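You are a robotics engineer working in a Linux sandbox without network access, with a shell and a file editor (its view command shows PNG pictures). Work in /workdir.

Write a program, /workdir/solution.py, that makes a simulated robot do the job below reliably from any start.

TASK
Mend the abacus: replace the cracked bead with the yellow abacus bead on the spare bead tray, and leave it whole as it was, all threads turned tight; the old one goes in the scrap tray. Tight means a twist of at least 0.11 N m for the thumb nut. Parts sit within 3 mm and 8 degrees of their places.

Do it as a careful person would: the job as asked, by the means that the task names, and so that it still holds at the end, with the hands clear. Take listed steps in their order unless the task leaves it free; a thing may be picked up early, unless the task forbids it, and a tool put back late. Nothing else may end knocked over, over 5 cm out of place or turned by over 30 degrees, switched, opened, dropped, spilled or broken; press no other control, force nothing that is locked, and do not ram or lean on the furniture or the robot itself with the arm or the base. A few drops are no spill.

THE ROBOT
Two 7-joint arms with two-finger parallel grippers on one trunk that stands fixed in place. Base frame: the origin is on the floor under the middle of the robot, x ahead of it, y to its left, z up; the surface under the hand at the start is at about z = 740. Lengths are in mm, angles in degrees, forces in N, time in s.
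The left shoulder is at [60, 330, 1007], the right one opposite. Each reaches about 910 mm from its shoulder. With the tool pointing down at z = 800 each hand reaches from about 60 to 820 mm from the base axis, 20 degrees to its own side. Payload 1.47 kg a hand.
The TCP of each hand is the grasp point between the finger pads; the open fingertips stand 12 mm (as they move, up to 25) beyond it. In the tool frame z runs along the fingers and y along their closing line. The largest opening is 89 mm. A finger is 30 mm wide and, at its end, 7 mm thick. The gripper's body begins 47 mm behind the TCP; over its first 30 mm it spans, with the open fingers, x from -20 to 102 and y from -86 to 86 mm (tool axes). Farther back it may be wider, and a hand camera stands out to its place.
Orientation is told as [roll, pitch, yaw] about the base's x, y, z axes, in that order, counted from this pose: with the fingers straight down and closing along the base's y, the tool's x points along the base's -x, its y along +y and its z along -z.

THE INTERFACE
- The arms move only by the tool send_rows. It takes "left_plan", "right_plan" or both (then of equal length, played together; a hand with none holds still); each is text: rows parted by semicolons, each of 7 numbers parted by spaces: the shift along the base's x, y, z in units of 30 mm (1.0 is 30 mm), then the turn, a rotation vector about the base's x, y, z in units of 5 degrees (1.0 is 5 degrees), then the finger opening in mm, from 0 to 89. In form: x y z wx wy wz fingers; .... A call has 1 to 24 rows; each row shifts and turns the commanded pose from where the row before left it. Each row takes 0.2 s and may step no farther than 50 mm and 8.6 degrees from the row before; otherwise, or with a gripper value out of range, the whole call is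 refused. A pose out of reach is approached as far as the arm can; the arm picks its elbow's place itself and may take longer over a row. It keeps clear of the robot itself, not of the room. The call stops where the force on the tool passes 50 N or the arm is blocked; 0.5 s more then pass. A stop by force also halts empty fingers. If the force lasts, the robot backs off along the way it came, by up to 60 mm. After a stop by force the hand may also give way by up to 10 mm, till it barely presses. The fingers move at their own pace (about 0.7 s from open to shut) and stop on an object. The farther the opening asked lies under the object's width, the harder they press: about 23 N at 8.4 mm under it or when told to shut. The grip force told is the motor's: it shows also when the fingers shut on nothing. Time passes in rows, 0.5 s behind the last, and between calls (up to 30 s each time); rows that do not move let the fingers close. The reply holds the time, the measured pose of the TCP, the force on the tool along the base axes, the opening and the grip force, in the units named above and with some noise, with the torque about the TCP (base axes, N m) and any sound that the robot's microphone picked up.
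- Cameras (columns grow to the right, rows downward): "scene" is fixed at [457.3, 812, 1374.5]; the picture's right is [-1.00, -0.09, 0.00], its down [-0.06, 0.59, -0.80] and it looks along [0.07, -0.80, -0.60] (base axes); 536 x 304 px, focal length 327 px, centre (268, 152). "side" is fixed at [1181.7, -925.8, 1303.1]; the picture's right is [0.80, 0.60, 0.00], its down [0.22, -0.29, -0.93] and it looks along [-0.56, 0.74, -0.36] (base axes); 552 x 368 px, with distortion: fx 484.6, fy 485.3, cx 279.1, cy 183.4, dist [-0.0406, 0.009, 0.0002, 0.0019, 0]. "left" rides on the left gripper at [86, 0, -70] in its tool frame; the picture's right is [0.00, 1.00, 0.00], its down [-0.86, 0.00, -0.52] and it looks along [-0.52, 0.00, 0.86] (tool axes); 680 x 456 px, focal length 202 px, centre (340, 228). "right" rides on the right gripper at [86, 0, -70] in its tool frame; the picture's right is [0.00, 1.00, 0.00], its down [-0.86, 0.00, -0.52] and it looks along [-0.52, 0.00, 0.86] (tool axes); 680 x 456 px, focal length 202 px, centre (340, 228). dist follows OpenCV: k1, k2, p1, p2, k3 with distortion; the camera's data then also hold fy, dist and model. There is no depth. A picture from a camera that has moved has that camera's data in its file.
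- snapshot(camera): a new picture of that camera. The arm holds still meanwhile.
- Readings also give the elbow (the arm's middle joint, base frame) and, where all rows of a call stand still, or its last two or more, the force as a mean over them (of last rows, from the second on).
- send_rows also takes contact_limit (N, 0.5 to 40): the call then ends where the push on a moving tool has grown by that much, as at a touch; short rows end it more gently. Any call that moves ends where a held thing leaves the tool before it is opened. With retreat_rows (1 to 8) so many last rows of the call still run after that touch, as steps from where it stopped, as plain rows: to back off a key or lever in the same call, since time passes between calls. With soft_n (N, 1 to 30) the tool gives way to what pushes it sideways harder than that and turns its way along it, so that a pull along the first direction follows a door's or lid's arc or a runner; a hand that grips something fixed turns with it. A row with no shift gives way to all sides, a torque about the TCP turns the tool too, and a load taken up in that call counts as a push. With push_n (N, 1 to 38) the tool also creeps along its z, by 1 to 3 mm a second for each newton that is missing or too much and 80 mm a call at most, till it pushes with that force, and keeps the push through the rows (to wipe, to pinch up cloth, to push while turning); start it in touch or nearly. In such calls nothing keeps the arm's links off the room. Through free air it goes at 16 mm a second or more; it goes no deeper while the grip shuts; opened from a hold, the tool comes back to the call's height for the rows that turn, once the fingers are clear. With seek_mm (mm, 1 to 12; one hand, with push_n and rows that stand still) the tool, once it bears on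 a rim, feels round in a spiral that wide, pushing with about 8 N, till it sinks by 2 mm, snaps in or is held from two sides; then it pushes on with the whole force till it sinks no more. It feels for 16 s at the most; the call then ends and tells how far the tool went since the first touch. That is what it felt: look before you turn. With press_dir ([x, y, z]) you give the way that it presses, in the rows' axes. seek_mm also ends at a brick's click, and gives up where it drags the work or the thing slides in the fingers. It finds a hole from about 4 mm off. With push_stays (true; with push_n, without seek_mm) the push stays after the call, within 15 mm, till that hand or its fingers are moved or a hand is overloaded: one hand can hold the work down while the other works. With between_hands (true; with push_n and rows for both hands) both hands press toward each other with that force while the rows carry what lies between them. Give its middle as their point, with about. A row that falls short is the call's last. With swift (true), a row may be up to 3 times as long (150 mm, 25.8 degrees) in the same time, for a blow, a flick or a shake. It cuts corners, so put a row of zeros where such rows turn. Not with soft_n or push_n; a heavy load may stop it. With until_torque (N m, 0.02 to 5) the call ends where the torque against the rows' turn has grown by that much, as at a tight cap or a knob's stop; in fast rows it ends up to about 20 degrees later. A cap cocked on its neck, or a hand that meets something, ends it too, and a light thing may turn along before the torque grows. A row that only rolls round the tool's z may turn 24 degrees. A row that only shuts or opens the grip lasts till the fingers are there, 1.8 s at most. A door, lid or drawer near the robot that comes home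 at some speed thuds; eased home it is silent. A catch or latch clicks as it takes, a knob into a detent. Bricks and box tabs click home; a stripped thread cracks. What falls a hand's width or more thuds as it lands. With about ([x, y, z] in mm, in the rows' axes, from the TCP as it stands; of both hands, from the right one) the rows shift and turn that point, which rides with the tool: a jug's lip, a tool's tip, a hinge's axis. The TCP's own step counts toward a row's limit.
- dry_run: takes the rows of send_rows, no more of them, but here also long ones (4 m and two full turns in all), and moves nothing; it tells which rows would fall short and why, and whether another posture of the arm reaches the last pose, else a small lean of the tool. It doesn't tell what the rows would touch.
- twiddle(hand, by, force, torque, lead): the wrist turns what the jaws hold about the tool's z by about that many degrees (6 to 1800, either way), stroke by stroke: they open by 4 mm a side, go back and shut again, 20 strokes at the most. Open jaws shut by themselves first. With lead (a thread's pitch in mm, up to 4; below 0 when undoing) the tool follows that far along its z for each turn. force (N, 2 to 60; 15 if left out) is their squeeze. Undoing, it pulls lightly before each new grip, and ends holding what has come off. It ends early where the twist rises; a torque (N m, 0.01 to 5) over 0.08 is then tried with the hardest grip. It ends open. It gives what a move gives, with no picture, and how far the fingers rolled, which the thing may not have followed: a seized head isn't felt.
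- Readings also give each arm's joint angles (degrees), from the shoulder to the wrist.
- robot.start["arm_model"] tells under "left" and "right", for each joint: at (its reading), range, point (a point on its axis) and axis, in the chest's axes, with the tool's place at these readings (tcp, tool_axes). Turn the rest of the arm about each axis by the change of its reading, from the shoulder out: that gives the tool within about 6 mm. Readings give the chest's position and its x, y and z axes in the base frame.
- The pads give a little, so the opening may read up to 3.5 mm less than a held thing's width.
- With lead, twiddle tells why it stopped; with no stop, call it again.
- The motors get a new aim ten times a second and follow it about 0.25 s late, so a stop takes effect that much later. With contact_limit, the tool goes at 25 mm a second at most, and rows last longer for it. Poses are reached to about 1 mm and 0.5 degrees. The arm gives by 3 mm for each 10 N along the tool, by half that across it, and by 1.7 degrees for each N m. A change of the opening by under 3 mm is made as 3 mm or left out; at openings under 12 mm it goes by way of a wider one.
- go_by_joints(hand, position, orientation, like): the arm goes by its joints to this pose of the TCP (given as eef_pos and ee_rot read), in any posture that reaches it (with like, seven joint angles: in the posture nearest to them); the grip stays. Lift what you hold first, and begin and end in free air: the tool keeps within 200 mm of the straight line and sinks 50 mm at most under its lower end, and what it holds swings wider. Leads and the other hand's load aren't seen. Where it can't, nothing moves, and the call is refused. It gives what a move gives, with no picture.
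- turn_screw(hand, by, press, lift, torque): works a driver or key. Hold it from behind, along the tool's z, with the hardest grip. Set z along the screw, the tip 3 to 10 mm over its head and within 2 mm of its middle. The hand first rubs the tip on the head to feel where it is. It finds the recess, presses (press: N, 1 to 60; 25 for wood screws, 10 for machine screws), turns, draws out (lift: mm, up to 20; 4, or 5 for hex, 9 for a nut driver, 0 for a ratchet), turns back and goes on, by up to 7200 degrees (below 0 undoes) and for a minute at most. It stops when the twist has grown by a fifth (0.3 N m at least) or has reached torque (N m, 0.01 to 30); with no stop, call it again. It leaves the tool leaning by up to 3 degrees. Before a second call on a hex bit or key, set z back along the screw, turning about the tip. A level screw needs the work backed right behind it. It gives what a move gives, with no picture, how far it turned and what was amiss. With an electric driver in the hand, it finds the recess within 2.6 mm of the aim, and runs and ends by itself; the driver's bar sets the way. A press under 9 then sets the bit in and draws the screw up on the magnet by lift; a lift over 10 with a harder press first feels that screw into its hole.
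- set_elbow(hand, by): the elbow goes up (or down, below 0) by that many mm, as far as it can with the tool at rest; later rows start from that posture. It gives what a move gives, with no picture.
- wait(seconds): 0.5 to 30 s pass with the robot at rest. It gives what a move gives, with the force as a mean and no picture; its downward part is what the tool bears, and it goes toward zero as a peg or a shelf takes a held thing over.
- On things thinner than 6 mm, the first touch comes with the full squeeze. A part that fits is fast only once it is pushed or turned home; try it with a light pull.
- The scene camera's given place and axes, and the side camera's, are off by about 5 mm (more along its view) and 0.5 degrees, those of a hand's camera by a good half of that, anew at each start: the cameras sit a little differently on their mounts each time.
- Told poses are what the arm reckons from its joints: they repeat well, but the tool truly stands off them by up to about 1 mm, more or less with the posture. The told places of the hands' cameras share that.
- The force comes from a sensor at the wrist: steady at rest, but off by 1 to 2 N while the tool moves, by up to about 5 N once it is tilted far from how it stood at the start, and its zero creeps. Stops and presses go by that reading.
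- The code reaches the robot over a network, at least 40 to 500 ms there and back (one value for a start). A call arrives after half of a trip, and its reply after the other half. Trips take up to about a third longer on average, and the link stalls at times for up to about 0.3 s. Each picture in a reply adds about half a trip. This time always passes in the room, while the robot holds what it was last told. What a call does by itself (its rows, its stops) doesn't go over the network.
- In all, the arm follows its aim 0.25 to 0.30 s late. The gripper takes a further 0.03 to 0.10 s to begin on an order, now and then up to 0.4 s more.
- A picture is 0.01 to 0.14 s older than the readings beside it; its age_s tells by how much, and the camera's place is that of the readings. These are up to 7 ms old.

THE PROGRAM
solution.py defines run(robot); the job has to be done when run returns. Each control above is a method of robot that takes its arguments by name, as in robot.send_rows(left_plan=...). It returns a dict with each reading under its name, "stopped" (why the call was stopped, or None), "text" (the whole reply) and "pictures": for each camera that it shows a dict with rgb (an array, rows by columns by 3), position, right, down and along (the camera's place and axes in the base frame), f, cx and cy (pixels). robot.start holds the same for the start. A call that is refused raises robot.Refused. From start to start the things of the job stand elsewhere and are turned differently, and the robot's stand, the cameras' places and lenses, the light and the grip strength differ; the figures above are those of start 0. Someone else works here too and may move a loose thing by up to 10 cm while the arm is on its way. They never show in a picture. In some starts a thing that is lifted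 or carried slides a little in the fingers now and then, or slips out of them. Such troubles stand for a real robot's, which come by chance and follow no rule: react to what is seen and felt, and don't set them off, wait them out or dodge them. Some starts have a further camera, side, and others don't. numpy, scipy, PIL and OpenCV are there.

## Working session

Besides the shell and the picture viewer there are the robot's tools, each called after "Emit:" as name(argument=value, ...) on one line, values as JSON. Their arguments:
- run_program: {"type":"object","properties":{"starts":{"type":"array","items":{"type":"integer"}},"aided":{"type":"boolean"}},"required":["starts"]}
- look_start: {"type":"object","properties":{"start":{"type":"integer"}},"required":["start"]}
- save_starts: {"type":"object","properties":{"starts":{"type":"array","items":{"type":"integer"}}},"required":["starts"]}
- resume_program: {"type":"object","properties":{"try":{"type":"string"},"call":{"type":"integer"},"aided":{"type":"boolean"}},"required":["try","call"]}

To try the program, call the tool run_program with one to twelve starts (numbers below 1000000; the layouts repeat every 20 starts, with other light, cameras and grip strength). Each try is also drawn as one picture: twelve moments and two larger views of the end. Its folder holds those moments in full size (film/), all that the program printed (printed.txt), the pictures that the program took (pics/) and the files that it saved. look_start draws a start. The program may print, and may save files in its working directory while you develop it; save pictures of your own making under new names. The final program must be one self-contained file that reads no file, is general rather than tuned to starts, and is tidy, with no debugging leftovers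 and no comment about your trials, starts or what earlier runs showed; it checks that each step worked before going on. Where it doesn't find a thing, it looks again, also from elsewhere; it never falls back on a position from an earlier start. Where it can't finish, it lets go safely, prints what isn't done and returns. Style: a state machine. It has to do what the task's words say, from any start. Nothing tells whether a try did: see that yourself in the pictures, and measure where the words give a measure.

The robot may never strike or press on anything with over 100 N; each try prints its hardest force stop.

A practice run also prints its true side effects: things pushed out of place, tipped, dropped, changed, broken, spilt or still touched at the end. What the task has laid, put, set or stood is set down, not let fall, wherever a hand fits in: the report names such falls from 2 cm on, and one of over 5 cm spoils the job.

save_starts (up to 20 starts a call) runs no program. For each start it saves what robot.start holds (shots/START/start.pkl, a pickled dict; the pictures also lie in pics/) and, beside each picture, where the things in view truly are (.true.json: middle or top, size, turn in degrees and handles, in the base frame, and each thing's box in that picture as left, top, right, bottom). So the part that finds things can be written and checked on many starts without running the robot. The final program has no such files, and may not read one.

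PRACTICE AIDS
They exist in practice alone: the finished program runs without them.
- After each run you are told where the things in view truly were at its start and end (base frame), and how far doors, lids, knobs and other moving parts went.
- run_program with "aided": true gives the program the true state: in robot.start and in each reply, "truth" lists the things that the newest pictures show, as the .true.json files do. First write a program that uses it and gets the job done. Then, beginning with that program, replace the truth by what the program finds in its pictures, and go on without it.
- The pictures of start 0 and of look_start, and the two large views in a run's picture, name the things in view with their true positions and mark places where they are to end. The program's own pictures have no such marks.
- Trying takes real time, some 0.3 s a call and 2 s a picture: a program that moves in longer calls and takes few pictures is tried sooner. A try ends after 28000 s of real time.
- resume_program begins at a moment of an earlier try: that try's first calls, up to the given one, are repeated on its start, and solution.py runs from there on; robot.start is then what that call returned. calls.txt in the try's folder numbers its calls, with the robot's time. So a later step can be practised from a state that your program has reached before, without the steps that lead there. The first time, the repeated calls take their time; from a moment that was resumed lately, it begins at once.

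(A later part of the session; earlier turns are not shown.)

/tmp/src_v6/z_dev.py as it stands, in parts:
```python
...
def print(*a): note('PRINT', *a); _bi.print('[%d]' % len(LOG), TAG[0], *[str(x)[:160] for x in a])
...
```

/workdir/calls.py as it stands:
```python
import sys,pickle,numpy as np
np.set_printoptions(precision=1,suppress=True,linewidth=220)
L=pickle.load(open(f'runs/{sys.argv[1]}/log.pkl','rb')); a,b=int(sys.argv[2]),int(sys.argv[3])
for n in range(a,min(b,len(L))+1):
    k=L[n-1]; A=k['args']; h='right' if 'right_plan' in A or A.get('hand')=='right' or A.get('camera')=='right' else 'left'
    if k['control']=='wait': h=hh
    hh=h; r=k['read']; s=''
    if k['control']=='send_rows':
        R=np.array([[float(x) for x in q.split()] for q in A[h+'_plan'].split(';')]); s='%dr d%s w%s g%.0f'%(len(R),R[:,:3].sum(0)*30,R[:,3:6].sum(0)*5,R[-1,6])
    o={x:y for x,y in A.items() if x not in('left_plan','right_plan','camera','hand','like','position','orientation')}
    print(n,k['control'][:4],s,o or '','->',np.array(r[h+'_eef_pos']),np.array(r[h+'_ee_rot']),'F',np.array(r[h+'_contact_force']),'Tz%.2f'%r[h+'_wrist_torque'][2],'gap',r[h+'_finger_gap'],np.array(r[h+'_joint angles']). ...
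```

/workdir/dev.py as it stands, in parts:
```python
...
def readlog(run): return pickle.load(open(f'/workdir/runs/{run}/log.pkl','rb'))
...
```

Emit:
run_program(starts=[100,101,102,103,104,105,106,107,108,109,110,111])

```text
start 100: the program ran to its end; ended at 850 s after 501 calls; force stops 0; side effects: none; picture: runs/027_start100/film.png
truly, at the start (base frame, mm): abacus base middle [633.0, -12.0, 830.0], turned -112.0 degrees; blue abacus bead middle [652.0, 34.0, 773.0], turned -112.0 degrees; blue abacus bead middle [652.0, 34.0, 791.0], turned -112.0 degrees; blue abacus bead middle [652.0, 34.0, 809.0], turned -112.0 degrees; blue abacus bead middle [652.0, 34.0, 827.0], turned -112.0 degrees; yellow abacus bead middle [633.0, -12.0, 773.0], turned -112.0 degrees; yellow abacus bead middle [633.0, -12.0, 791.0], turned -112.0 degrees; yellow abacus bead middle [633.0, -12.0, 809.0], turned -112.0 degrees; yellow abacus bead middle [624.0, 404.0, 753.0], turned -104.0 degrees; green abacus bead middle [614.0, -58.0, 773.0], turned -112.0 degrees; green abacus bead middle [614.0, -58.0, 791.0], turned -112.0 degrees; green abacus bead middle [614.0, -58.0, 809.0], turned -112.0 degrees; green abacus bead middle [614.0, -58.0, 827.0], turned -112.0 degrees; abacus beam middle [633.0, -12.0, 860.0], turned -112.0 degrees; red abacus bead middle [652.0, 34.0, 875.0], turned -112.0 degrees; red abacus bead middle [633.0, -12.0, 875.0], turned -112.0 degrees
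truly, at the end (base frame, mm): abacus base middle [632.0, -11.0, 830.0], turned -112.0 degrees; blue abacus bead middle [651.0, 35.0, 773.0], turned -112.0 degrees; blue abacus bead middle [651.0, 35.0, 791.0], turned -112.0 degrees; blue abacus bead middle [651.0, 35.0, 809.0], turned -112.0 degrees; blue abacus bead middle [651.0, 35.0, 827.0], turned -112.0 degrees; yellow abacus bead middle [632.0, -12.0, 773.0], turned -112.0 degrees; yellow abacus bead middle [632.0, -12.0, 791.0], turned -112.0 degrees; yellow abacus bead middle [633.0, -12.0, 809.0], turned -112.0 degrees; yellow abacus bead middle [632.0, -12.0, 827.0], turned -129.0 degrees; green abacus bead middle [613.0, -58.0, 773.0], turned -112.0 degrees; green abacus bead middle [613.0, -58.0, 791.0], turned -112.0 degrees; green abacus bead middle [613.0, -58.0, 809.0], turned -112.0 degrees; green abacus bead middle [613.0, -58.0, 827.0], turned -112.0 degrees; abacus beam middle [633.0, -12.0, 860.0], turned -112.0 degrees; red abacus bead middle [651.0, 34.0, 875.0], turned -112.0 degrees; red abacus bead middle [633.0, -12.0, 875.0], turned -112.0 degrees
[501] check:thumb nut The abacus is mended: the spare bead is on, the nut is tight and the cracked bead is in the scrap tray.
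calls 501 clock 849.7 wall 2568

start 101: the program ran to its end; ended at 859 s after 527 calls; force stops 0; side effects: none; picture: runs/027_start101/film.png
truly, at the start (base frame, mm): abacus base middle [586.0, 15.0, 830.0], turned -63.0 degrees; blue abacus bead middle [564.0, 59.0, 773.0], turned -63.0 degrees; blue abacus bead middle [564.0, 59.0, 791.0], turned -63.0 degrees; blue abacus bead middle [564.0, 59.0, 809.0], turned -63.0 degrees; blue abacus bead middle [564.0, 59.0, 827.0], turned -63.0 degrees; yellow abacus bead middle [586.0, 15.0, 773.0], turned -63.0 degrees; yellow abacus bead middle [586.0, 15.0, 791.0], turned -63.0 degrees; yellow abacus bead middle [586.0, 15.0, 809.0], turned -63.0 degrees; yellow abacus bead middle [644.0, 393.0, 753.0], turned -80.0 degrees; green abacus bead middle [609.0, -30.0, 773.0], turned -63.0 degrees; green abacus bead middle [609.0, -30.0, 791.0], turned -63.0 degrees; green abacus bead middle [609.0, -30.0, 809.0], turned -63.0 degrees; green abacus bead middle [609.0, -30.0, 827.0], turned -63.0 degrees; abacus beam middle [586.0, 15.0, 860.0], turned -63.0 degrees; red abacus bead middle [564.0, 59.0, 875.0], turned -63.0 degrees; red abacus bead middle [586.0, 15.0, 875.0], turned -63.0 degrees
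truly, at the end (base frame, mm): abacus base middle [582.0, 13.0, 830.0], turned -65.0 degrees; blue abacus bead middle [561.0, 58.0, 773.0], turned -65.0 degrees; blue abacus bead middle [561.0, 58.0, 791.0], turned -65.0 degrees; blue abacus bead middle [561.0, 58.0, 809.0], turned -65.0 degrees; blue abacus bead middle [561.0, 58.0, 827.0], turned -65.0 degrees; yellow abacus bead middle [582.0, 13.0, 773.0], turned -65.0 degrees; yellow abacus bead middle [582.0, 13.0, 791.0], turned -65.0 degrees; yellow abacus bead middle [582.0, 13.0, 809.0], turned -65.0 degrees; yellow abacus bead middle [582.0, 13.0, 827.0], turned -52.0 degrees; green abacus bead middle [603.0, -33.0, 773.0], turned -65.0 degrees; green abacus bead middle [603.0, -33.0, 791.0], turned -65.0 degrees; green abacus bead middle [603.0, -33.0, 809.0], turned -65.0 degrees; green abacus bead middle [603.0, -33.0, 827.0], turned -66.0 degrees; abacus beam middle [582.0, 13.0, 860.0], turned -65.0 degrees; red abacus bead middle [561.0, 59.0, 875.0], turned -65.0 degrees; red abacus bead middle [582.0, 13.0, 875.0], turned -65.0 degrees
[527] check:thumb nut The abacus is mended: the spare bead is on, the nut is tight and the cracked bead is in the scrap tray.
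calls 527 clock 858.7 wall 2514

start 102: the program ran to its end; ended at 820 s after 525 calls; force stops 0; side effects: none; picture: runs/027_start102/film.png
truly, at the start (base frame, mm): abacus base middle [570.0, -96.0, 830.0], turned -130.0 degrees; blue abacus bead middle [602.0, -58.0, 773.0], turned -130.0 degrees; blue abacus bead middle [602.0, -58.0, 791.0], turned -130.0 degrees; blue abacus bead middle [602.0, -58.0, 809.0], turned -130.0 degrees; blue abacus bead middle [602.0, -58.0, 827.0], turned -130.0 degrees; yellow abacus bead middle [570.0, -96.0, 773.0], turned -130.0 degrees; yellow abacus bead middle [570.0, -96.0, 791.0], turned -130.0 degrees; yellow abacus bead middle [570.0, -96.0, 809.0], turned -130.0 degrees; yellow abacus bead middle [617.0, 203.0, 753.0], turned -98.0 degrees; green abacus bead middle [537.0, -134.0, 773.0], turned -130.0 degrees; green abacus bead middle [537.0, -134.0, 791.0], turned -130.0 degrees; green abacus bead middle [537.0, -134.0, 809.0], turned -130.0 degrees; green abacus bead middle [537.0, -134.0, 827.0], turned -130.0 degrees; abacus beam middle [570.0, -96.0, 860.0], turned -130.0 degrees; red abacus bead middle [602.0, -58.0, 875.0], turned -130.0 degrees; red abacus bead middle [570.0, -96.0, 875.0], turned -130.0 degrees
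truly, at the end (base frame, mm): abacus base middle [568.0, -96.0, 830.0], turned -130.0 degrees; blue abacus bead middle [601.0, -58.0, 773.0], turned -130.0 degrees; blue abacus bead middle [601.0, -58.0, 791.0], turned -130.0 degrees; blue abacus bead middle [601.0, -58.0, 809.0], turned -130.0 degrees; blue abacus bead middle [601.0, -58.0, 827.0], turned -130.0 degrees; yellow abacus bead middle [569.0, -96.0, 773.0], turned -130.0 degrees; yellow abacus bead middle [569.0, -96.0, 791.0], turned -130.0 degrees; yellow abacus bead middle [569.0, -96.0, 809.0], turned -130.0 degrees; yellow abacus bead middle [569.0, -97.0, 827.0], turned 176.0 degrees; green abacus bead middle [536.0, -135.0, 773.0], turned -131.0 degrees; green abacus bead middle [536.0, -135.0, 791.0], turned -131.0 degrees; green abacus bead middle [536.0, -135.0, 809.0], turned -130.0 degrees; green abacus bead middle [536.0, -135.0, 827.0], turned -130.0 degrees; abacus beam middle [569.0, -96.0, 860.0], turned -130.0 degrees; red abacus bead middle [601.0, -59.0, 875.0], turned -130.0 degrees; red abacus bead middle [569.0, -97.0, 875.0], turned -130.0 degrees
[525] check:thumb nut The abacus is mended: the spare bead is on, the nut is tight and the cracked bead is in the scrap tray.
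calls 525 clock 819.5 wall 2385

start 103: the program ran to its end; ended at 759 s after 532 calls; force stops 0; side effects: none; picture: runs/027_start103/film.png
truly, at the start (base frame, mm): abacus base middle [720.0, 97.0, 830.0], turned -93.0 degrees; blue abacus bead middle [722.0, 147.0, 773.0], turned -93.0 degrees; blue abacus bead middle [722.0, 147.0, 791.0], turned -93.0 degrees; blue abacus bead middle [722.0, 147.0, 809.0], turned -93.0 degrees; blue abacus bead middle [722.0, 147.0, 827.0], turned -93.0 degrees; yellow abacus bead middle [720.0, 97.0, 773.0], turned -93.0 degrees; yellow abacus bead middle [720.0, 97.0, 791.0], turned -93.0 degrees; yellow abacus bead middle [720.0, 97.0, 809.0], turned -93.0 degrees; yellow abacus bead middle [594.0, 382.0, 753.0], turned -66.0 degrees; green abacus bead middle [717.0, 47.0, 773.0], turned -93.0 degrees; green abacus bead middle [717.0, 47.0, 791.0], turned -93.0 degrees; green abacus bead middle [717.0, 47.0, 809.0], turned -93.0 degrees; green abacus bead middle [717.0, 47.0, 827.0], turned -93.0 degrees; abacus beam middle [720.0, 97.0, 860.0], turned -93.0 degrees; red abacus bead middle [722.0, 147.0, 875.0], turned -93.0 degrees; red abacus bead middle [720.0, 97.0, 875.0], turned -93.0 degrees
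truly, at the end (base frame, mm): abacus base middle [716.0, 99.0, 830.0], turned -95.0 degrees; blue abacus bead middle [720.0, 149.0, 773.0], turned -95.0 degrees; blue abacus bead middle [720.0, 149.0, 791.0], turned -95.0 degrees; blue abacus bead middle [720.0, 149.0, 809.0], turned -95.0 degrees; blue abacus bead middle [720.0, 149.0, 827.0], turned -96.0 degrees; yellow abacus bead middle [716.0, 99.0, 773.0], turned -95.0 degrees; yellow abacus bead middle [716.0, 99.0, 791.0], turned -95.0 degrees; yellow abacus bead middle [716.0, 99.0, 809.0], turned -95.0 degrees; yellow abacus bead middle [715.0, 99.0, 827.0], turned -75.0 degrees; green abacus bead middle [711.0, 49.0, 773.0], turned -95.0 degrees; green abacus bead middle [711.0, 49.0, 791.0], turned -95.0 degrees; green abacus bead middle [711.0, 49.0, 809.0], turned -95.0 degrees; green abacus bead middle [711.0, 49.0, 827.0], turned -95.0 degrees; abacus beam middle [716.0, 99.0, 860.0], turned -95.0 degrees; red abacus bead middle [720.0, 149.0, 875.0], turned -95.0 degrees; red abacus bead middle [716.0, 99.0, 875.0], turned -95.0 degrees
[532] check:thumb nut The abacus is mended: the spare bead is on, the nut is tight and the cracked bead is in the scrap tray.
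calls 532 clock 758.6 wall 2485

start 104: the program ran to its end; ended at 730 s after 502 calls; force stops 0; side effects: none; picture: runs/027_start104/film.png
truly, at the start (base frame, mm): abacus base middle [548.0, 178.0, 830.0], turned -107.0 degrees; blue abacus bead middle [563.0, 226.0, 773.0], turned -107.0 degrees; blue abacus bead middle [563.0, 226.0, 791.0], turned -107.0 degrees; blue abacus bead middle [563.0, 226.0, 809.0], turned -107.0 degrees; blue abacus bead middle [563.0, 226.0, 827.0], turned -107.0 degrees; yellow abacus bead middle [548.0, 178.0, 773.0], turned -107.0 degrees; yellow abacus bead middle [548.0, 178.0, 791.0], turned -107.0 degrees; yellow abacus bead middle [548.0, 178.0, 809.0], turned -107.0 degrees; yellow abacus bead middle [490.0, 375.0, 753.0], turned -90.0 degrees; green abacus bead middle [534.0, 130.0, 773.0], turned -107.0 degrees; green abacus bead middle [534.0, 130.0, 791.0], turned -107.0 degrees; green abacus bead middle [534.0, 130.0, 809.0], turned -107.0 degrees; green abacus bead middle [534.0, 130.0, 827.0], turned -107.0 degrees; abacus beam middle [548.0, 178.0, 860.0], turned -107.0 degrees; red abacus bead middle [563.0, 226.0, 875.0], turned -107.0 degrees; red abacus bead middle [548.0, 178.0, 875.0], turned -107.0 degrees
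truly, at the end (base frame, mm): abacus base middle [544.0, 179.0, 830.0], turned -109.0 degrees; blue abacus bead middle [560.0, 226.0, 773.0], turned -109.0 degrees; blue abacus bead middle [560.0, 226.0, 791.0], turned -109.0 degrees; blue abacus bead middle [560.0, 226.0, 809.0], turned -109.0 degrees; blue abacus bead middle [560.0, 226.0, 827.0], turned -108.0 degrees; yellow abacus bead middle [544.0, 179.0, 773.0], turned -109.0 degrees; yellow abacus bead middle [544.0, 179.0, 791.0], turned -109.0 degrees; yellow abacus bead middle [544.0, 179.0, 809.0], turned -109.0 degrees; yellow abacus bead middle [544.0, 179.0, 827.0], turned -110.0 degrees; green abacus bead middle [528.0, 131.0, 773.0], turned -109.0 degrees; green abacus bead middle [528.0, 131.0, 791.0], turned -109.0 degrees; green abacus bead middle [528.0, 131.0, 809.0], turned -109.0 degrees; green abacus bead middle [527.0, 131.0, 827.0], turned -109.0 degrees; abacus beam middle [544.0, 179.0, 860.0], turned -109.0 degrees; red abacus bead middle [560.0, 226.0, 875.0], turned -109.0 degrees; red abacus bead middle [544.0, 179.0, 875.0], turned -109.0 degrees
[502] check:thumb nut The abacus is mended: the spare bead is on, the nut is tight and the cracked bead is in the scrap tray.
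calls 502 clock 730.3 wall 2358

start 105: the program ran to its end; ended at 957 s after 507 calls; force stops 0; side effects: none; picture: runs/027_start105/film.png
truly, at the start (base frame, mm): abacus base middle [647.0, 54.0, 830.0], turned -124.0 degrees; blue abacus bead middle [674.0, 96.0, 773.0], turned -124.0 degrees; blue abacus bead middle [674.0, 96.0, 791.0], turned -124.0 degrees; blue abacus bead middle [674.0, 96.0, 809.0], turned -124.0 degrees; blue abacus bead middle [674.0, 96.0, 827.0], turned -124.0 degrees; yellow abacus bead middle [647.0, 54.0, 773.0], turned -124.0 degrees; yellow abacus bead middle [647.0, 54.0, 791.0], turned -124.0 degrees; yellow abacus bead middle [647.0, 54.0, 809.0], turned -124.0 degrees; yellow abacus bead middle [691.0, 388.0, 753.0], turned -120.0 degrees; green abacus bead middle [619.0, 13.0, 773.0], turned -124.0 degrees; green abacus bead middle [619.0, 13.0, 791.0], turned -124.0 degrees; green abacus bead middle [619.0, 13.0, 809.0], turned -124.0 degrees; green abacus bead middle [619.0, 13.0, 827.0], turned -124.0 degrees; abacus beam middle [647.0, 54.0, 860.0], turned -124.0 degrees; red abacus bead middle [674.0, 96.0, 875.0], turned -124.0 degrees; red abacus bead middle [647.0, 54.0, 875.0], turned -124.0 degrees
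truly, at the end (base frame, mm): abacus base middle [645.0, 54.0, 830.0], turned -125.0 degrees; blue abacus bead middle [674.0, 95.0, 773.0], turned -125.0 degrees; blue abacus bead middle [674.0, 95.0, 791.0], turned -125.0 degrees; blue abacus bead middle [674.0, 95.0, 809.0], turned -125.0 degrees; blue abacus bead middle [674.0, 95.0, 827.0], turned -125.0 degrees; yellow abacus bead middle [645.0, 54.0, 773.0], turned -125.0 degrees; yellow abacus bead middle [645.0, 54.0, 791.0], turned -125.0 degrees; yellow abacus bead middle [645.0, 54.0, 809.0], turned -125.0 degrees; yellow abacus bead middle [645.0, 54.0, 827.0], turned -154.0 degrees; green abacus bead middle [617.0, 13.0, 773.0], turned -125.0 degrees; green abacus bead middle [617.0, 13.0, 791.0], turned -125.0 degrees; green abacus bead middle [617.0, 13.0, 809.0], turned -125.0 degrees; green abacus bead middle [616.0, 13.0, 827.0], turned -124.0 degrees; abacus beam middle [645.0, 55.0, 860.0], turned -125.0 degrees; red abacus bead middle [673.0, 95.0, 875.0], turned -124.0 degrees; red abacus bead middle [645.0, 54.0, 875.0], turned -125.0 degrees
[267] pick_up:beam pick_up: the beam has moved
[507] check:thumb nut The abacus is mended: the spare bead is on, the nut is tight and the cracked bead is in the scrap tray.
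calls 507 clock 957.3 wall 2733

start 106: the program ran to its end; ended at 805 s after 502 calls; force stops 0; side effects: none; picture: runs/027_start106/film.png
truly, at the start (base frame, mm): abacus base middle [647.0, 189.0, 830.0], turned -110.0 degrees; blue abacus bead middle [664.0, 236.0, 773.0], turned -110.0 degrees; blue abacus bead middle [664.0, 236.0, 791.0], turned -110.0 degrees; blue abacus bead middle [664.0, 236.0, 809.0], turned -110.0 degrees; blue abacus bead middle [664.0, 236.0, 827.0], turned -110.0 degrees; yellow abacus bead middle [647.0, 189.0, 773.0], turned -110.0 degrees; yellow abacus bead middle [647.0, 189.0, 791.0], turned -110.0 degrees; yellow abacus bead middle [647.0, 189.0, 809.0], turned -110.0 degrees; yellow abacus bead middle [624.0, 431.0, 753.0], turned -111.0 degrees; green abacus bead middle [630.0, 142.0, 773.0], turned -110.0 degrees; green abacus bead middle [630.0, 142.0, 791.0], turned -110.0 degrees; green abacus bead middle [630.0, 142.0, 809.0], turned -110.0 degrees; green abacus bead middle [630.0, 142.0, 827.0], turned -110.0 degrees; abacus beam middle [647.0, 189.0, 860.0], turned -110.0 degrees; red abacus bead middle [664.0, 236.0, 875.0], turned -110.0 degrees; red abacus bead middle [647.0, 189.0, 875.0], turned -110.0 degrees
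truly, at the end (base frame, mm): abacus base middle [645.0, 190.0, 830.0], turned -109.0 degrees; blue abacus bead middle [661.0, 237.0, 773.0], turned -109.0 degrees; blue abacus bead middle [661.0, 237.0, 791.0], turned -109.0 degrees; blue abacus bead middle [661.0, 237.0, 809.0], turned -109.0 degrees; blue abacus bead middle [661.0, 238.0, 827.0], turned -108.0 degrees; yellow abacus bead middle [645.0, 190.0, 773.0], turned -109.0 degrees; yellow abacus bead middle [645.0, 190.0, 791.0], turned -109.0 degrees; yellow abacus bead middle [645.0, 190.0, 809.0], turned -109.0 degrees; yellow abacus bead middle [645.0, 190.0, 827.0], turned -145.0 degrees; green abacus bead middle [629.0, 143.0, 773.0], turned -109.0 degrees; green abacus bead middle [629.0, 143.0, 791.0], turned -109.0 degrees; green abacus bead middle [629.0, 143.0, 809.0], turned -109.0 degrees; green abacus bead middle [629.0, 142.0, 827.0], turned -109.0 degrees; abacus beam middle [645.0, 190.0, 860.0], turned -109.0 degrees; red abacus bead middle [661.0, 237.0, 875.0], turned -109.0 degrees; red abacus bead middle [645.0, 190.0, 875.0], turned -109.0 degrees
[502] check:thumb nut The abacus is mended: the spare bead is on, the nut is tight and the cracked bead is in the scrap tray.
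calls 502 clock 805.3 wall 2430

start 107: the program ran to its end; ended at 753 s after 501 calls; force stops 0; side effects: none; picture: runs/027_start107/film.png
truly, at the start (base frame, mm): abacus base middle [545.0, -53.0, 830.0], turned -157.0 degrees; blue abacus bead middle [591.0, -34.0, 773.0], turned -157.0 degrees; blue abacus bead middle [591.0, -34.0, 791.0], turned -157.0 degrees; blue abacus bead middle [591.0, -34.0, 809.0], turned -157.0 degrees; blue abacus bead middle [591.0, -34.0, 827.0], turned -157.0 degrees; yellow abacus bead middle [545.0, -53.0, 773.0], turned -157.0 degrees; yellow abacus bead middle [545.0, -53.0, 791.0], turned -157.0 degrees; yellow abacus bead middle [545.0, -53.0, 809.0], turned -157.0 degrees; yellow abacus bead middle [585.0, 300.0, 753.0], turned -76.0 degrees; green abacus bead middle [498.0, -72.0, 773.0], turned -157.0 degrees; green abacus bead middle [498.0, -72.0, 791.0], turned -157.0 degrees; green abacus bead middle [498.0, -72.0, 809.0], turned -157.0 degrees; green abacus bead middle [498.0, -72.0, 827.0], turned -157.0 degrees; abacus beam middle [545.0, -53.0, 860.0], turned -157.0 degrees; red abacus bead middle [591.0, -34.0, 875.0], turned -157.0 degrees; red abacus bead middle [545.0, -53.0, 875.0], turned -157.0 degrees
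truly, at the end (base frame, mm): abacus base middle [541.0, -55.0, 830.0], turned -157.0 degrees; blue abacus bead middle [587.0, -35.0, 773.0], turned -157.0 degrees; blue abacus bead middle [587.0, -35.0, 791.0], turned -157.0 degrees; blue abacus bead middle [587.0, -35.0, 809.0], turned -157.0 degrees; blue abacus bead middle [588.0, -34.0, 827.0], turned -157.0 degrees; yellow abacus bead middle [541.0, -55.0, 773.0], turned -156.0 degrees; yellow abacus bead middle [541.0, -55.0, 791.0], turned -156.0 degrees; yellow abacus bead middle [541.0, -55.0, 809.0], turned -156.0 degrees; yellow abacus bead middle [541.0, -55.0, 827.0], turned -141.0 degrees; green abacus bead middle [496.0, -75.0, 773.0], turned -156.0 degrees; green abacus bead middle [496.0, -75.0, 791.0], turned -156.0 degrees; green abacus bead middle [495.0, -75.0, 809.0], turned -157.0 degrees; green abacus bead middle [496.0, -74.0, 827.0], turned -154.0 degrees; abacus beam middle [542.0, -55.0, 860.0], turned -156.0 degrees; red abacus bead middle [588.0, -35.0, 875.0], turned -156.0 degrees; red abacus bead middle [542.0, -55.0, 875.0], turned -157.0 degrees
[501] check:thumb nut The abacus is mended: the spare bead is on, the nut is tight and the cracked bead is in the scrap tray.
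calls 501 clock 753.4 wall 2346

start 108: the program ran to its end; ended at 748 s after 509 calls; force stops 0; side effects: none; picture: runs/027_start108/film.png
truly, at the start (base frame, mm): abacus base middle [573.0, 40.0, 830.0], turned -118.0 degrees; blue abacus bead middle [596.0, 84.0, 773.0], turned -118.0 degrees; blue abacus bead middle [596.0, 84.0, 791.0], turned -118.0 degrees; blue abacus bead middle [596.0, 84.0, 809.0], turned -118.0 degrees; blue abacus bead middle [596.0, 84.0, 827.0], turned -118.0 degrees; yellow abacus bead middle [573.0, 40.0, 773.0], turned -118.0 degrees; yellow abacus bead middle [573.0, 40.0, 791.0], turned -118.0 degrees; yellow abacus bead middle [573.0, 40.0, 809.0], turned -118.0 degrees; yellow abacus bead middle [576.0, 379.0, 753.0], turned -63.0 degrees; green abacus bead middle [549.0, -4.0, 773.0], turned -118.0 degrees; green abacus bead middle [549.0, -4.0, 791.0], turned -118.0 degrees; green abacus bead middle [549.0, -4.0, 809.0], turned -118.0 degrees; green abacus bead middle [549.0, -4.0, 827.0], turned -118.0 degrees; abacus beam middle [573.0, 40.0, 860.0], turned -118.0 degrees; red abacus bead middle [596.0, 84.0, 875.0], turned -118.0 degrees; red abacus bead middle [573.0, 40.0, 875.0], turned -118.0 degrees
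truly, at the end (base frame, mm): abacus base middle [571.0, 41.0, 830.0], turned -117.0 degrees; blue abacus bead middle [594.0, 86.0, 773.0], turned -117.0 degrees; blue abacus bead middle [594.0, 86.0, 791.0], turned -117.0 degrees; blue abacus bead middle [594.0, 86.0, 809.0], turned -117.0 degrees; blue abacus bead middle [594.0, 86.0, 827.0], turned -118.0 degrees; yellow abacus bead middle [571.0, 41.0, 773.0], turned -117.0 degrees; yellow abacus bead middle [571.0, 41.0, 791.0], turned -117.0 degrees; yellow abacus bead middle [571.0, 41.0, 809.0], turned -117.0 degrees; yellow abacus bead middle [571.0, 41.0, 827.0], turned -92.0 degrees; green abacus bead middle [548.0, -3.0, 773.0], turned -117.0 degrees; green abacus bead middle [548.0, -3.0, 791.0], turned -117.0 degrees; green abacus bead middle [548.0, -3.0, 809.0], turned -117.0 degrees; green abacus bead middle [547.0, -4.0, 827.0], turned -116.0 degrees; abacus beam middle [571.0, 41.0, 860.0], turned -117.0 degrees; red abacus bead middle [594.0, 85.0, 875.0], turned -117.0 degrees; red abacus bead middle [571.0, 41.0, 875.0], turned -117.0 degrees
[509] check:thumb nut The abacus is mended: the spare bead is on, the nut is tight and the cracked bead is in the scrap tray.
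calls 509 clock 748.4 wall 2315

start 109: the program ran to its end; ended at 1011 s after 530 calls; force stops 0; side effects: none; picture: runs/027_start109/film.png
truly, at the start (base frame, mm): abacus base middle [543.0, 162.0, 830.0], turned -77.0 degrees; blue abacus bead middle [532.0, 211.0, 773.0], turned -77.0 degrees; blue abacus bead middle [532.0, 211.0, 791.0], turned -77.0 degrees; blue abacus bead middle [532.0, 211.0, 809.0], turned -77.0 degrees; blue abacus bead middle [532.0, 211.0, 827.0], turned -77.0 degrees; yellow abacus bead middle [543.0, 162.0, 773.0], turned -77.0 degrees; yellow abacus bead middle [543.0, 162.0, 791.0], turned -77.0 degrees; yellow abacus bead middle [543.0, 162.0, 809.0], turned -77.0 degrees; yellow abacus bead middle [522.0, 423.0, 753.0], turned -52.0 degrees; green abacus bead middle [554.0, 114.0, 773.0], turned -77.0 degrees; green abacus bead middle [554.0, 114.0, 791.0], turned -77.0 degrees; green abacus bead middle [554.0, 114.0, 809.0], turned -77.0 degrees; green abacus bead middle [554.0, 114.0, 827.0], turned -77.0 degrees; abacus beam middle [543.0, 162.0, 860.0], turned -77.0 degrees; red abacus bead middle [532.0, 211.0, 875.0], turned -77.0 degrees; red abacus bead middle [543.0, 162.0, 875.0], turned -77.0 degrees
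truly, at the end (base frame, mm): abacus base middle [545.0, 163.0, 830.0], turned -79.0 degrees; blue abacus bead middle [535.0, 212.0, 773.0], turned -79.0 degrees; blue abacus bead middle [535.0, 212.0, 791.0], turned -79.0 degrees; blue abacus bead middle [535.0, 212.0, 809.0], turned -79.0 degrees; blue abacus bead middle [535.0, 213.0, 827.0], turned -79.0 degrees; yellow abacus bead middle [545.0, 163.0, 773.0], turned -79.0 degrees; yellow abacus bead middle [545.0, 163.0, 791.0], turned -79.0 degrees; yellow abacus bead middle [545.0, 163.0, 809.0], turned -79.0 degrees; yellow abacus bead middle [545.0, 163.0, 827.0], turned -57.0 degrees; green abacus bead middle [554.0, 114.0, 773.0], turned -79.0 degrees; green abacus bead middle [554.0, 114.0, 791.0], turned -79.0 degrees; green abacus bead middle [554.0, 114.0, 809.0], turned -79.0 degrees; green abacus bead middle [554.0, 114.0, 827.0], turned -79.0 degrees; abacus beam middle [545.0, 163.0, 860.0], turned -79.0 degrees; red abacus bead middle [535.0, 212.0, 875.0], turned -79.0 degrees; red abacus bead middle [545.0, 163.0, 875.0], turned -79.0 degrees
[277] pick_up:beam pick_up: the fingers met something above the beam
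[530] check:thumb nut The abacus is mended: the spare bead is on, the nut is tight and the cracked bead is in the scrap tray.
calls 530 clock 1010.5 wall 3017

start 110: the program ran to its end; ended at 713 s after 510 calls; force stops 0; side effects: none; picture: runs/027_start110/film.png
truly, at the start (base frame, mm): abacus base middle [492.0, -8.0, 830.0], turned -101.0 degrees; blue abacus bead middle [501.0, 41.0, 773.0], turned -101.0 degrees; blue abacus bead middle [501.0, 41.0, 791.0], turned -101.0 degrees; blue abacus bead middle [501.0, 41.0, 809.0], turned -101.0 degrees; blue abacus bead middle [501.0, 41.0, 827.0], turned -101.0 degrees; yellow abacus bead middle [492.0, -8.0, 773.0], turned -101.0 degrees; yellow abacus bead middle [492.0, -8.0, 791.0], turned -101.0 degrees; yellow abacus bead middle [492.0, -8.0, 809.0], turned -101.0 degrees; yellow abacus bead middle [487.0, 381.0, 753.0], turned -104.0 degrees; green abacus bead middle [482.0, -57.0, 773.0], turned -101.0 degrees; green abacus bead middle [482.0, -57.0, 791.0], turned -101.0 degrees; green abacus bead middle [482.0, -57.0, 809.0], turned -101.0 degrees; green abacus bead middle [482.0, -57.0, 827.0], turned -101.0 degrees; abacus beam middle [492.0, -8.0, 860.0], turned -101.0 degrees; red abacus bead middle [501.0, 41.0, 875.0], turned -101.0 degrees; red abacus bead middle [492.0, -8.0, 875.0], turned -101.0 degrees
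truly, at the end (base frame, mm): abacus base middle [492.0, -7.0, 830.0], turned -101.0 degrees; blue abacus bead middle [502.0, 42.0, 773.0], turned -101.0 degrees; blue abacus bead middle [502.0, 42.0, 791.0], turned -101.0 degrees; blue abacus bead middle [502.0, 42.0, 809.0], turned -101.0 degrees; blue abacus bead middle [502.0, 42.0, 827.0], turned -101.0 degrees; yellow abacus bead middle [492.0, -7.0, 773.0], turned -101.0 degrees; yellow abacus bead middle [492.0, -7.0, 791.0], turned -101.0 degrees; yellow abacus bead middle [492.0, -7.0, 809.0], turned -101.0 degrees; yellow abacus bead middle [492.0, -7.0, 827.0], turned -129.0 degrees; green abacus bead middle [482.0, -56.0, 773.0], turned -101.0 degrees; green abacus bead middle [482.0, -56.0, 791.0], turned -101.0 degrees; green abacus bead middle [482.0, -56.0, 809.0], turned -101.0 degrees; green abacus bead middle [482.0, -56.0, 827.0], turned -101.0 degrees; abacus beam middle [492.0, -7.0, 860.0], turned -101.0 degrees; red abacus bead middle [502.0, 42.0, 875.0], turned -101.0 degrees; red abacus bead middle [492.0, -6.0, 875.0], turned -102.0 degrees
[510] check:thumb nut The abacus is mended: the spare bead is on, the nut is tight and the cracked bead is in the scrap tray.
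calls 510 clock 713.3 wall 2255

start 111: the program ran to its end; ended at 637 s after 449 calls; force stops 0; side effects: abacus knob on the floor; picture: runs/027_start111/film.png
truly, at the start (base frame, mm): abacus base middle [607.0, 80.0, 830.0], turned -83.0 degrees; blue abacus bead middle [601.0, 130.0, 773.0], turned -83.0 degrees; blue abacus bead middle [601.0, 130.0, 791.0], turned -83.0 degrees; blue abacus bead middle [601.0, 130.0, 809.0], turned -83.0 degrees; blue abacus bead middle [601.0, 130.0, 827.0], turned -83.0 degrees; yellow abacus bead middle [607.0, 80.0, 773.0], turned -83.0 degrees; yellow abacus bead middle [607.0, 80.0, 791.0], turned -83.0 degrees; yellow abacus bead middle [607.0, 80.0, 809.0], turned -83.0 degrees; yellow abacus bead middle [466.0, 400.0, 753.0], turned -122.0 degrees; green abacus bead middle [613.0, 31.0, 773.0], turned -83.0 degrees; green abacus bead middle [613.0, 31.0, 791.0], turned -83.0 degrees; green abacus bead middle [613.0, 31.0, 809.0], turned -83.0 degrees; green abacus bead middle [613.0, 31.0, 827.0], turned -83.0 degrees; abacus beam middle [607.0, 80.0, 860.0], turned -83.0 degrees; red abacus bead middle [601.0, 130.0, 875.0], turned -83.0 degrees; red abacus bead middle [607.0, 80.0, 875.0], turned -83.0 degrees
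truly, at the end (base frame, mm): abacus base middle [607.0, 80.0, 830.0], turned -83.0 degrees; blue abacus bead middle [600.0, 130.0, 773.0], turned -83.0 degrees; blue abacus bead middle [600.0, 130.0, 791.0], turned -83.0 degrees; blue abacus bead middle [600.0, 130.0, 809.0], turned -83.0 degrees; blue abacus bead middle [601.0, 130.0, 827.0], turned -81.0 degrees; yellow abacus bead middle [607.0, 80.0, 773.0], turned -83.0 degrees; yellow abacus bead middle [607.0, 80.0, 791.0], turned -83.0 degrees; yellow abacus bead middle [607.0, 80.0, 809.0], turned -83.0 degrees; yellow abacus bead middle [607.0, 80.0, 827.0], turned -136.0 degrees; green abacus bead middle [614.0, 31.0, 773.0], turned -83.0 degrees; green abacus bead middle [614.0, 31.0, 791.0], turned -83.0 degrees; green abacus bead middle [614.0, 31.0, 809.0], turned -83.0 degrees; green abacus bead middle [614.0, 30.0, 827.0], turned -83.0 degrees; abacus beam middle [608.0, 80.0, 860.0], turned -83.0 degrees; red abacus bead middle [601.0, 130.0, 875.0], turned -83.0 degrees; red abacus bead middle [607.0, 80.0, 875.0], turned -82.0 degrees
[75] park:thumb nut park: the part slipped out of the fingers
[449] pick_up:thumb nut pick_up: neither arm reaches there
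[449] pick_up:thumb nut pick_up: neither arm reaches there
[449] pick_up:thumb nut pick_up: neither arm reaches there
[449] pick_up:thumb nut pick_up: neither arm reaches there
[449] pick_up:thumb nut pick_up: neither arm reaches there
[449] pick_up:thumb nut pick_up: neither arm reaches there
[449] pick_up:thumb nut pick_up: neither arm reaches there
[449] recover: Not done: the thumb nut is not in its place; the nut is not tight
calls 449 clock 636.6 wall 1597
```

```bash
cd /workdir; python3 calls.py 027_start111 68 84 | cut -c1-240; awk -F'[][ ]' '$2>=68 && $2<=100' runs/027_start111/notes.txt | cut -c1-170; python3 - <<'EOF'
from dev import *
L=readlog('027_start111')
for n in range(72,80): print(n+1, L[n]['reply']['text'][:300].replace('\n',' | ') if n in(74,) else '', [l for l in L[n]['reply']['text'].split('\n') if 'sound' in l.lower() or 'heard' in l.lower()])
EOF
echo; awk -F'[][ ]' '$2>=255 && $2<=272' runs/027_start105/notes.txt | cut -c1-170; echo;  awk -F'[][ ]' '$2>=262 && $2<=292' runs/027_start109/notes.txt | cut -c1-170
```

```text
68 send 1r d[0. 0. 0.] w[0. 0. 0.] g39  -> [607.4  80.1 947.9] [ -0.3  -0.1 -54.4] F [ 0.4  0.2 -0.1] Tz0.00 gap 38.9  
69 send 13r d[ 0.   0.  -0.4] w[   0.    0. -300.] g39  -> [607.1  81.1 947.8] [-0.2  0.   5.1] F [0.4 0.  0. ] Tz0.00 gap 38.9  
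70 send 1r d[0. 0. 0.] w[0. 0. 0.] g0  -> [607.   80.3 947.8] [-0.2  0.   5.2] F [ 0.3 -0.7  0. ] Tz-0.02 gap 27.7  
71 send 13r d[0. 0. 0.] w[  0.   0. 300.] g0 {'push_n': 3} -> [607.3  80.6 948. ] [ -0.2  -0.1 -54.3] F [-0.2 -1.   3.5] Tz-0.01 gap 27.7  
72 send 6r d[0. 0. 8.] w[0. 0. 0.] g0 {'contact_limit': 2.5} -> [607.   81.1 953.3] [ -0.2  -0.1 -54.3] F [ 0.2  0.  -0.4] Tz0.00 gap 27.7  
73 send 2r d[0.  0.  5.5] w[0. 0. 0.] g0 {'contact_limit': 3.0} -> [606.9  80.9 959.4] [ -0.2  -0.1 -54.3] F [ 0.   0.3 -0.4] Tz0.00 gap 27.7  
74 send 1r d[ 0.   0.  23.5] w[0. 0. 0.] g0  -> [606.7  80.5 983.1] [ -0.2  -0.2 -54.3] F [ 0.2 -0.1 -0.1] Tz0.00 gap 27.7  
75 send 24r d[-151.1   -9.3    0.6] w[   0.1   -0.2 -185.7] g0  -> [455.1  71.1 982.2] [  0.    0.2 119.7] F [ 0.2  0.1 -0.3] Tz0.00 gap 0.0  stopped in row 24 (left hand): the held thing left the tool; the commanded pose is now the measure
76 send 1r d[0. 0. 0.] w[0. 0. 0.] g44  -> [455.2  71.1 982.5] [  0.    0.2 119.8] F [ 0.3  0.3 -0.1] Tz0.00 gap 44.3  
77 send 1r d[0. 0. 0.] w[0. 0. 0.] g89  -> [455.2  71.1 982.5] [  0.    0.2 119.8] F [-0.1 -0.1 -0.3] Tz0.00 gap 88.9  
78 send 5r d[-66.9  43.7   2.5] w[-14.3 -13.5  26.9] g89  -> [387.9 115.  984.3] [  0.1  20.2 146.9] F [ 0.5  0.2 -0.9] Tz-0.02 gap 88.9  
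79 snap   -> [387.9 115.  984.3] [  0.1  20.2 146.9] F [ 0.5  0.2 -0.9] Tz-0.02 gap 88.9  
80 send 11r d[98.6 29.6  0.2] w[  0.1  -0.  -80. ] g89  -> [486.7 144.7 984.7] [-0.1 19.9 66.5] F [ 0.3  0.1 -0.3] Tz-0.01 gap 88.9  
81 snap   -> [486.7 144.7 984.7] [-0.1 19.9 66.5] F [ 0.3  0.1 -0.3] Tz-0.01 gap 88.9  
82 send 21r d[ -86.4 -131.9    0.1] w[ -0.    0.  160.1] g89  -> [400.7  11.6 985. ] [   0.2   19.9 -133.5] F [ 0.3  0.  -0.1] Tz0.01 gap 88.9  
83 snap   -> [400.7  11.6 985. ] [   0.2   19.9 -133.5] F [ 0.3  0.  -0.1] Tz0.01 gap 88.9  
84 send 11r d[ 139.5 -252.3   75. ] w[  0.5  -4.6 -81.6] g89  -> [ 541.  -239.9 1060.8] [  0.   25.1 145. ] F [ 0.3  0.6 -0.3] Tz-0.04 gap 88.9  
[69 125s]    roll -300 False at [607.1  81.1 947.8] hd -174 F[0.4 0.  0. ] Tz 0.00
[71 130s]    roll 300 False at [607.3  80.6 948. ] hd 126 F[-0.2 -1.   3.5] Tz -0.01
[72 132s]    feel False to [607.3  80.6 956. ] at [607.   81.1 953.3] F[ 0.2  0.  -0.4]
[72 132s]    nut_lifts LIFTS True undone 2340
[73 133s]    feel False to [607.3  80.6 961.5] at [606.9  80.9 959.4] F[ 0.   0.3 -0.4]
[73 133s] == park:thumb nut left wall 697
[75 139s] PRINT park: the part slipped out of the fingers
[75 139s] == recover:thumb nut left wall 705
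[76 140s] == locate:thumb nut left wall 706
[81 147s]    refine thumb nut [ 471.4 -157.5  740. ] -150.3 s0.50
[81 147s]    refine thumb nut [ 472.  -161.4  740. ] -150.3 s0.45
[83 153s]    refine thumb nut [ 524.7 -259.5  740. ] -150.3 s0.56
[83 153s]    refine thumb nut [ 529.2 -263.1  740. ] -150.3 s0.54
[85 157s]    refine thumb nut [ 327.6 -226.1  740. ] -150.3 s0.42
[87 162s]    refine thumb nut [1038.4  480.2  740. ] -150.3 s0.56
[87 162s]    refine thumb nut [1034.4  476.5  740. ] -150.3 s0.44
[87 162s]    refine thumb nut [325.5  84.5 740. ] -150.3 s0.53
[89 165s]    square_up SQUARE [  1.9  -9.4   0.6 110.2   0.1  79.2   0. ]
[91 166s]    refine thumb nut [ 414.9 -188.3  740. ] -150.3 s0.50
[96 176s]    square_up SQUARE [38.4 28.1 -2.2 62.   0.8 89.9 -0.6]
[98 177s]    measure_abacus True [608.3  73.9 739.5] 7.1 s0.84
73  []
74  []
75 clock: 139.0 | left_eef_pos: [455.1, 71.1, 982.2] | left_ee_rot: [0.0, 0.2, 119.7] | left_contact_force: [0.2, 0.1, -0.3] | left_wrist_torque: [-0.02, 0.03, 0.0] | left_finger_gap: 0.0 | left_finger_force: 22.7 | left_joint angles: [28.5, -0.1, 4.7, 114.5, 0.1, 65.4, -27.1] | left_elbow: [104.0, 301.1, 1299.8] | righ ['heard: thud']
76  ['heard: thud, thud']
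77  []
78  []
79  []
80  []

[255 501s]    feel True to [641.6  56.3 839. ] at [641.6  55.8 848. ] F[0.4 0.  0.8]
[255 501s]    lower_onto off 1.0358856653193698 F[0.4 0.  0.8]
[257 504s]    feel False to [641.7  55.9 870.3] at [641.4  56.3 869.5] F[0.4 0.1 0. ]
[261 508s]    measure_abacus True [645.4  54.2 739.8] -34.6 s0.85
[261 508s]    height_over_seat ('spare bead', -2.0)
[261 508s] == pick_up:beam left wall 1347
[264 514s]    refine beam [732.2 246.7 740. ] -60.0 s0.91
[264 514s]    refine beam [689.9 222.2 740. ] -60.0 s0.64
[264 514s]    refine beam [774.  270.8 740. ] -60.0 s0.60
[264 514s]    refine beam [646.8 197.4 740. ] -60.0 s0.52
[264 514s]    refine beam [811.3 292.3 740. ] -60.0 s0.57
[267 518s] PRINT pick_up: the beam has moved
[267 518s] == recover:beam left wall 1357
[269 527s]    feel False to [732.5 246.1 962. ] at [732.  246.1 962.7] F[ 0.5 -0.1  0. ]
[270 528s] == pick_up:beam left wall 1365
[272 530s]    refine beam [669.5 240.8 740. ] -61.1 s0.96
[272 530s]    refine beam [627.  217.3 740. ] -61.1 s0.68
[272 530s]    refine beam [712.  264.3 740. ] -61.1 s0.65
[272 530s]    refine beam [583.  192.9 740. ] -61.0 s0.54
[272 530s]    refine beam [752.6 286.7 740. ] -61.1 s0.43

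[262 517s]    measure_abacus True [542.3 163.7 739.8] 12.5 s0.88
[262 517s]    height_over_seat ('spare bead', 4.5)
[264 520s]    measure_abacus True [542.7 163.4 739.8] 12.4 s0.88
[264 520s]    height_over_seat ('spare bead', 4.5)
[266 525s]    square_up SQUARE [ 25.8  -7.   -1.2 107.8   0.1  79.   -0.1]
[268 528s]    measure_abacus True [542.1 163.1 739.7] 12.5 s0.87
[268 528s]    height_over_seat ('spare bead', 3.0)
[268 528s] == pick_up:beam left wall 1432
[271 533s]    refine beam [683.4 306.3 740. ] -104.8 s0.90
[271 533s]    refine beam [730.7 293.8 740. ] -104.8 s0.57
[271 533s]    refine beam [636.6 318.6 740. ] -104.8 s0.64
[271 533s]    refine beam [772.5 282.7 740. ] -104.8 s0.56
[271 533s]    refine beam [588.8 331.3 740. ] -104.9 s0.57
[274 538s]    refine beam [682.9 306.4 739.7] -104.8 s0.82
[276 543s]    feel False to [682.9 306.4 774.7] at [682.5 306.5 775. ] F[-0.2 -0.5  0. ]
[277 544s]    feel True to [682.9 306.4 759.7] at [682.6 306.5 774.5] F[-1.  -0.2  3.9]
[277 544s] PRINT pick_up: the fingers met something above the beam
[277 544s] == recover:beam left wall 1449
[279 555s]    feel False to [682.6 306.5 962. ] at [682.4 306.4 963.3] F[-0.3 -0.4  0.2]
[280 556s] == pick_up:beam left wall 1461
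[282 558s]    refine beam [730.  281.4 740. ] -104.7 s0.92
[282 558s]    refine beam [771.  270.6 740. ] -104.7 s0.85
[282 558s]    refine beam [683.4 293.6 740. ] -104.8 s0.72
[282 558s]    refine beam [818.9 258.  740. ] -104.7 s0.84
[282 558s]    refine beam [633.4 306.8 740. ] -104.8 s0.54
[285 563s]    refine beam [730.1 281.3 739.6] -104.8 s0.82
[287 568s]    feel False to [730.1 281.3 774.6] at [730.  281.6 774.7] F[-0.1 -0.3  0.1]
[288 571s]    feel True to [730.1 281.3 759.6] at [730.2 281.4 762.4] F[-0.3 -0.2  0.8]
[290 572s]    refine beam [729.7 281.1 739.4] -104.7 s0.94
```

View /workdir/runs/027_start111/film.png

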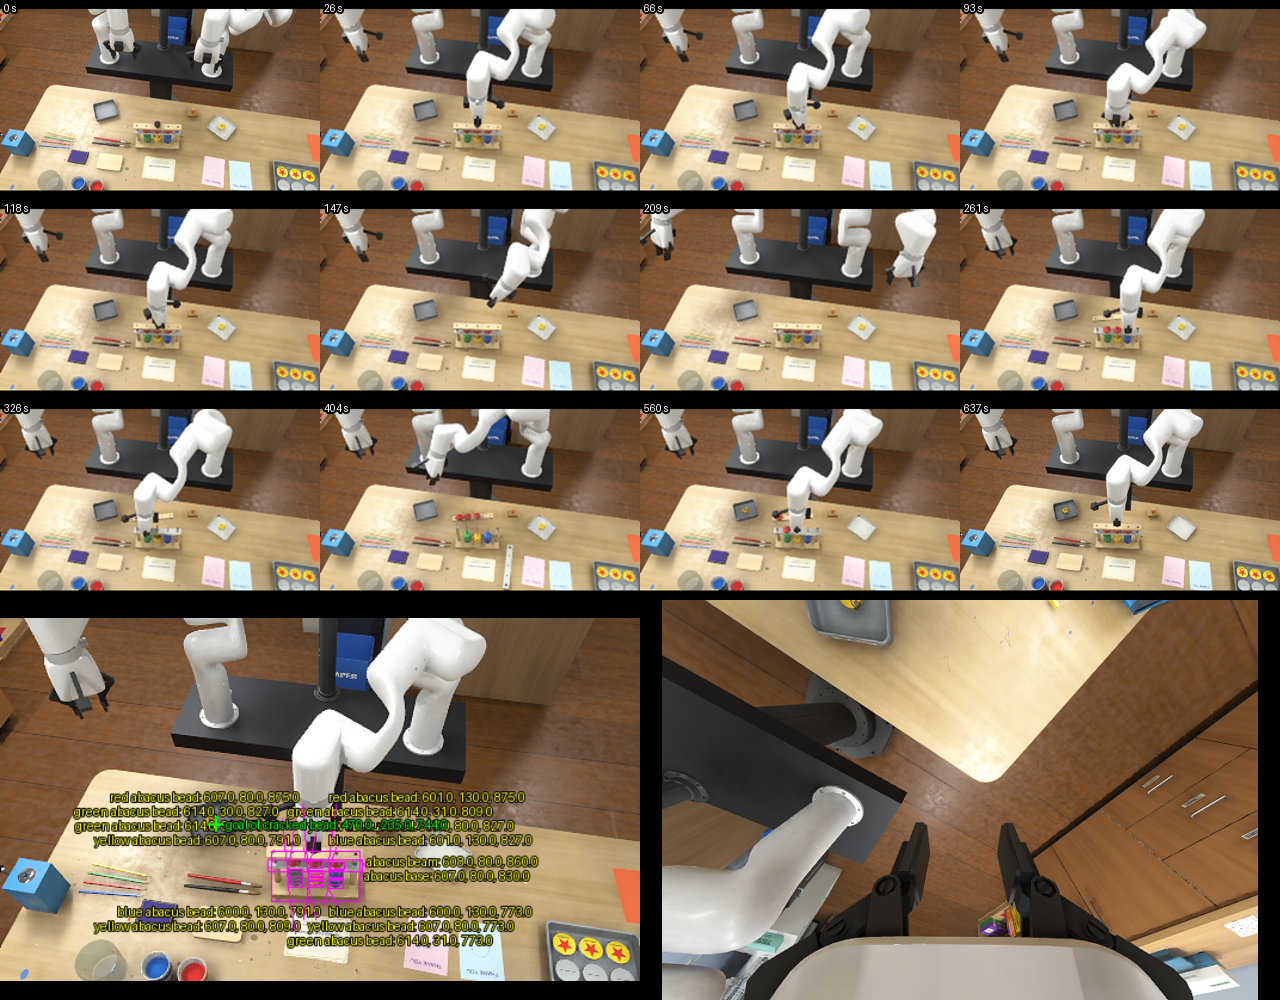

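```bash
cd /workdir; awk -F'[][ ]' '$2>=98 && $2<=135' runs/027_start111/notes.txt | grep -v "feel\|scrap" | cut -c1-170 | head -40; grep -h "height_over_seat" runs/0{12,15,17,18,22,27}*/notes.txt | sed 's/.*height_over_seat//; s/first //; s/second //; s/third //' | sort | uniq -c | awk '{$1=$1};1' | tr '\n' ';'
```

```text
[98 177s]    measure_abacus True [608.3  73.9 739.5] 7.1 s0.84
[106 191s]    calibrate_camera ('right', [-2.14, -0.72, -2.73, 0.29, -0.33, -0.17], array([607.9,  78.9, 740.2]))
[117 212s]    square_up SQUARE [49.  27.6  1.2 62.8 -0.6 89.4  0. ]
[119 214s]    refine thumb nut [797.1 588.9 740. ] -150.3 s0.47
[119 214s] == take_off:top rail right wall 787
[122 223s]    square_up SQUARE [23.8 20.2  1.6 74.1 -0.8 85.8  0.4]
[126 228s]    measure_abacus True [606.4  80.  739.3] 7.3 s0.99
[128 229s]    measure_abacus True [606.5  80.2 739.5] 7.3 s0.97
[131 232s]    measure_abacus True [606.6  80.2 739.4] 7.3 s0.93
[134 236s]    measure_held [ 0.7  0.5 26.5] [-0.2 -0.2  0.3] bite 11 s0.99
[134 236s] == park:top rail left wall 819
3 ('beam', -0.5);1 ('beam', -1.0);27 ('beam', 0.0);10 ('beam', 0.5);2 ('beam', 1.0);1 ('beam', 1.5);1 ('beam', 2.0);1 ('beam', 2.5);1 ('cracked bead', 1.0);1 ('cracked bead', 3.0);28 ('red bead', -0.5);10 ('red bead', -1.0);3 ('red bead', -1.5);34 ('red bead', 0.0);32 ('red bead', 0.5);18 ('red bead', 1.0);13 ('red bead', 1.5);4 ('red bead', 2.0);3 ('spare bead', -0.5);3 ('spare bead', -1.0);8 ('spare bead', -1.5);3 ('spare bead', -2.0);4 ('spare bead', -2.5);1 ('spare bead', -3.0);5 ('spare bead', 0.0);5 ('spare bead', 0.5);2 ('spare bead', 1.0);3 ('spare bead', 1.5);4 ('spare bead', 2.0);2 ('spare bead', 2.5);3 ('spare bead', 3.0);1 ('spare bead', 3.5);2 ('spare bead', 4.5);18 ('thumb nut', -0.5);23 ('thumb nut', -1.0);5 ('thumb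 nut', -1.5);2 ('thumb nut', -2.0);20 ('thumb nut', 0.0);15 ('thumb nut', 0.5);2 ('thumb nut', 1.0);13 ('top rail', -0.5);2 ('top rail', -1.0);28 ('top rail', 0.0);1 ('top rail', 0.5);1 ('top rail', 1.0);
```

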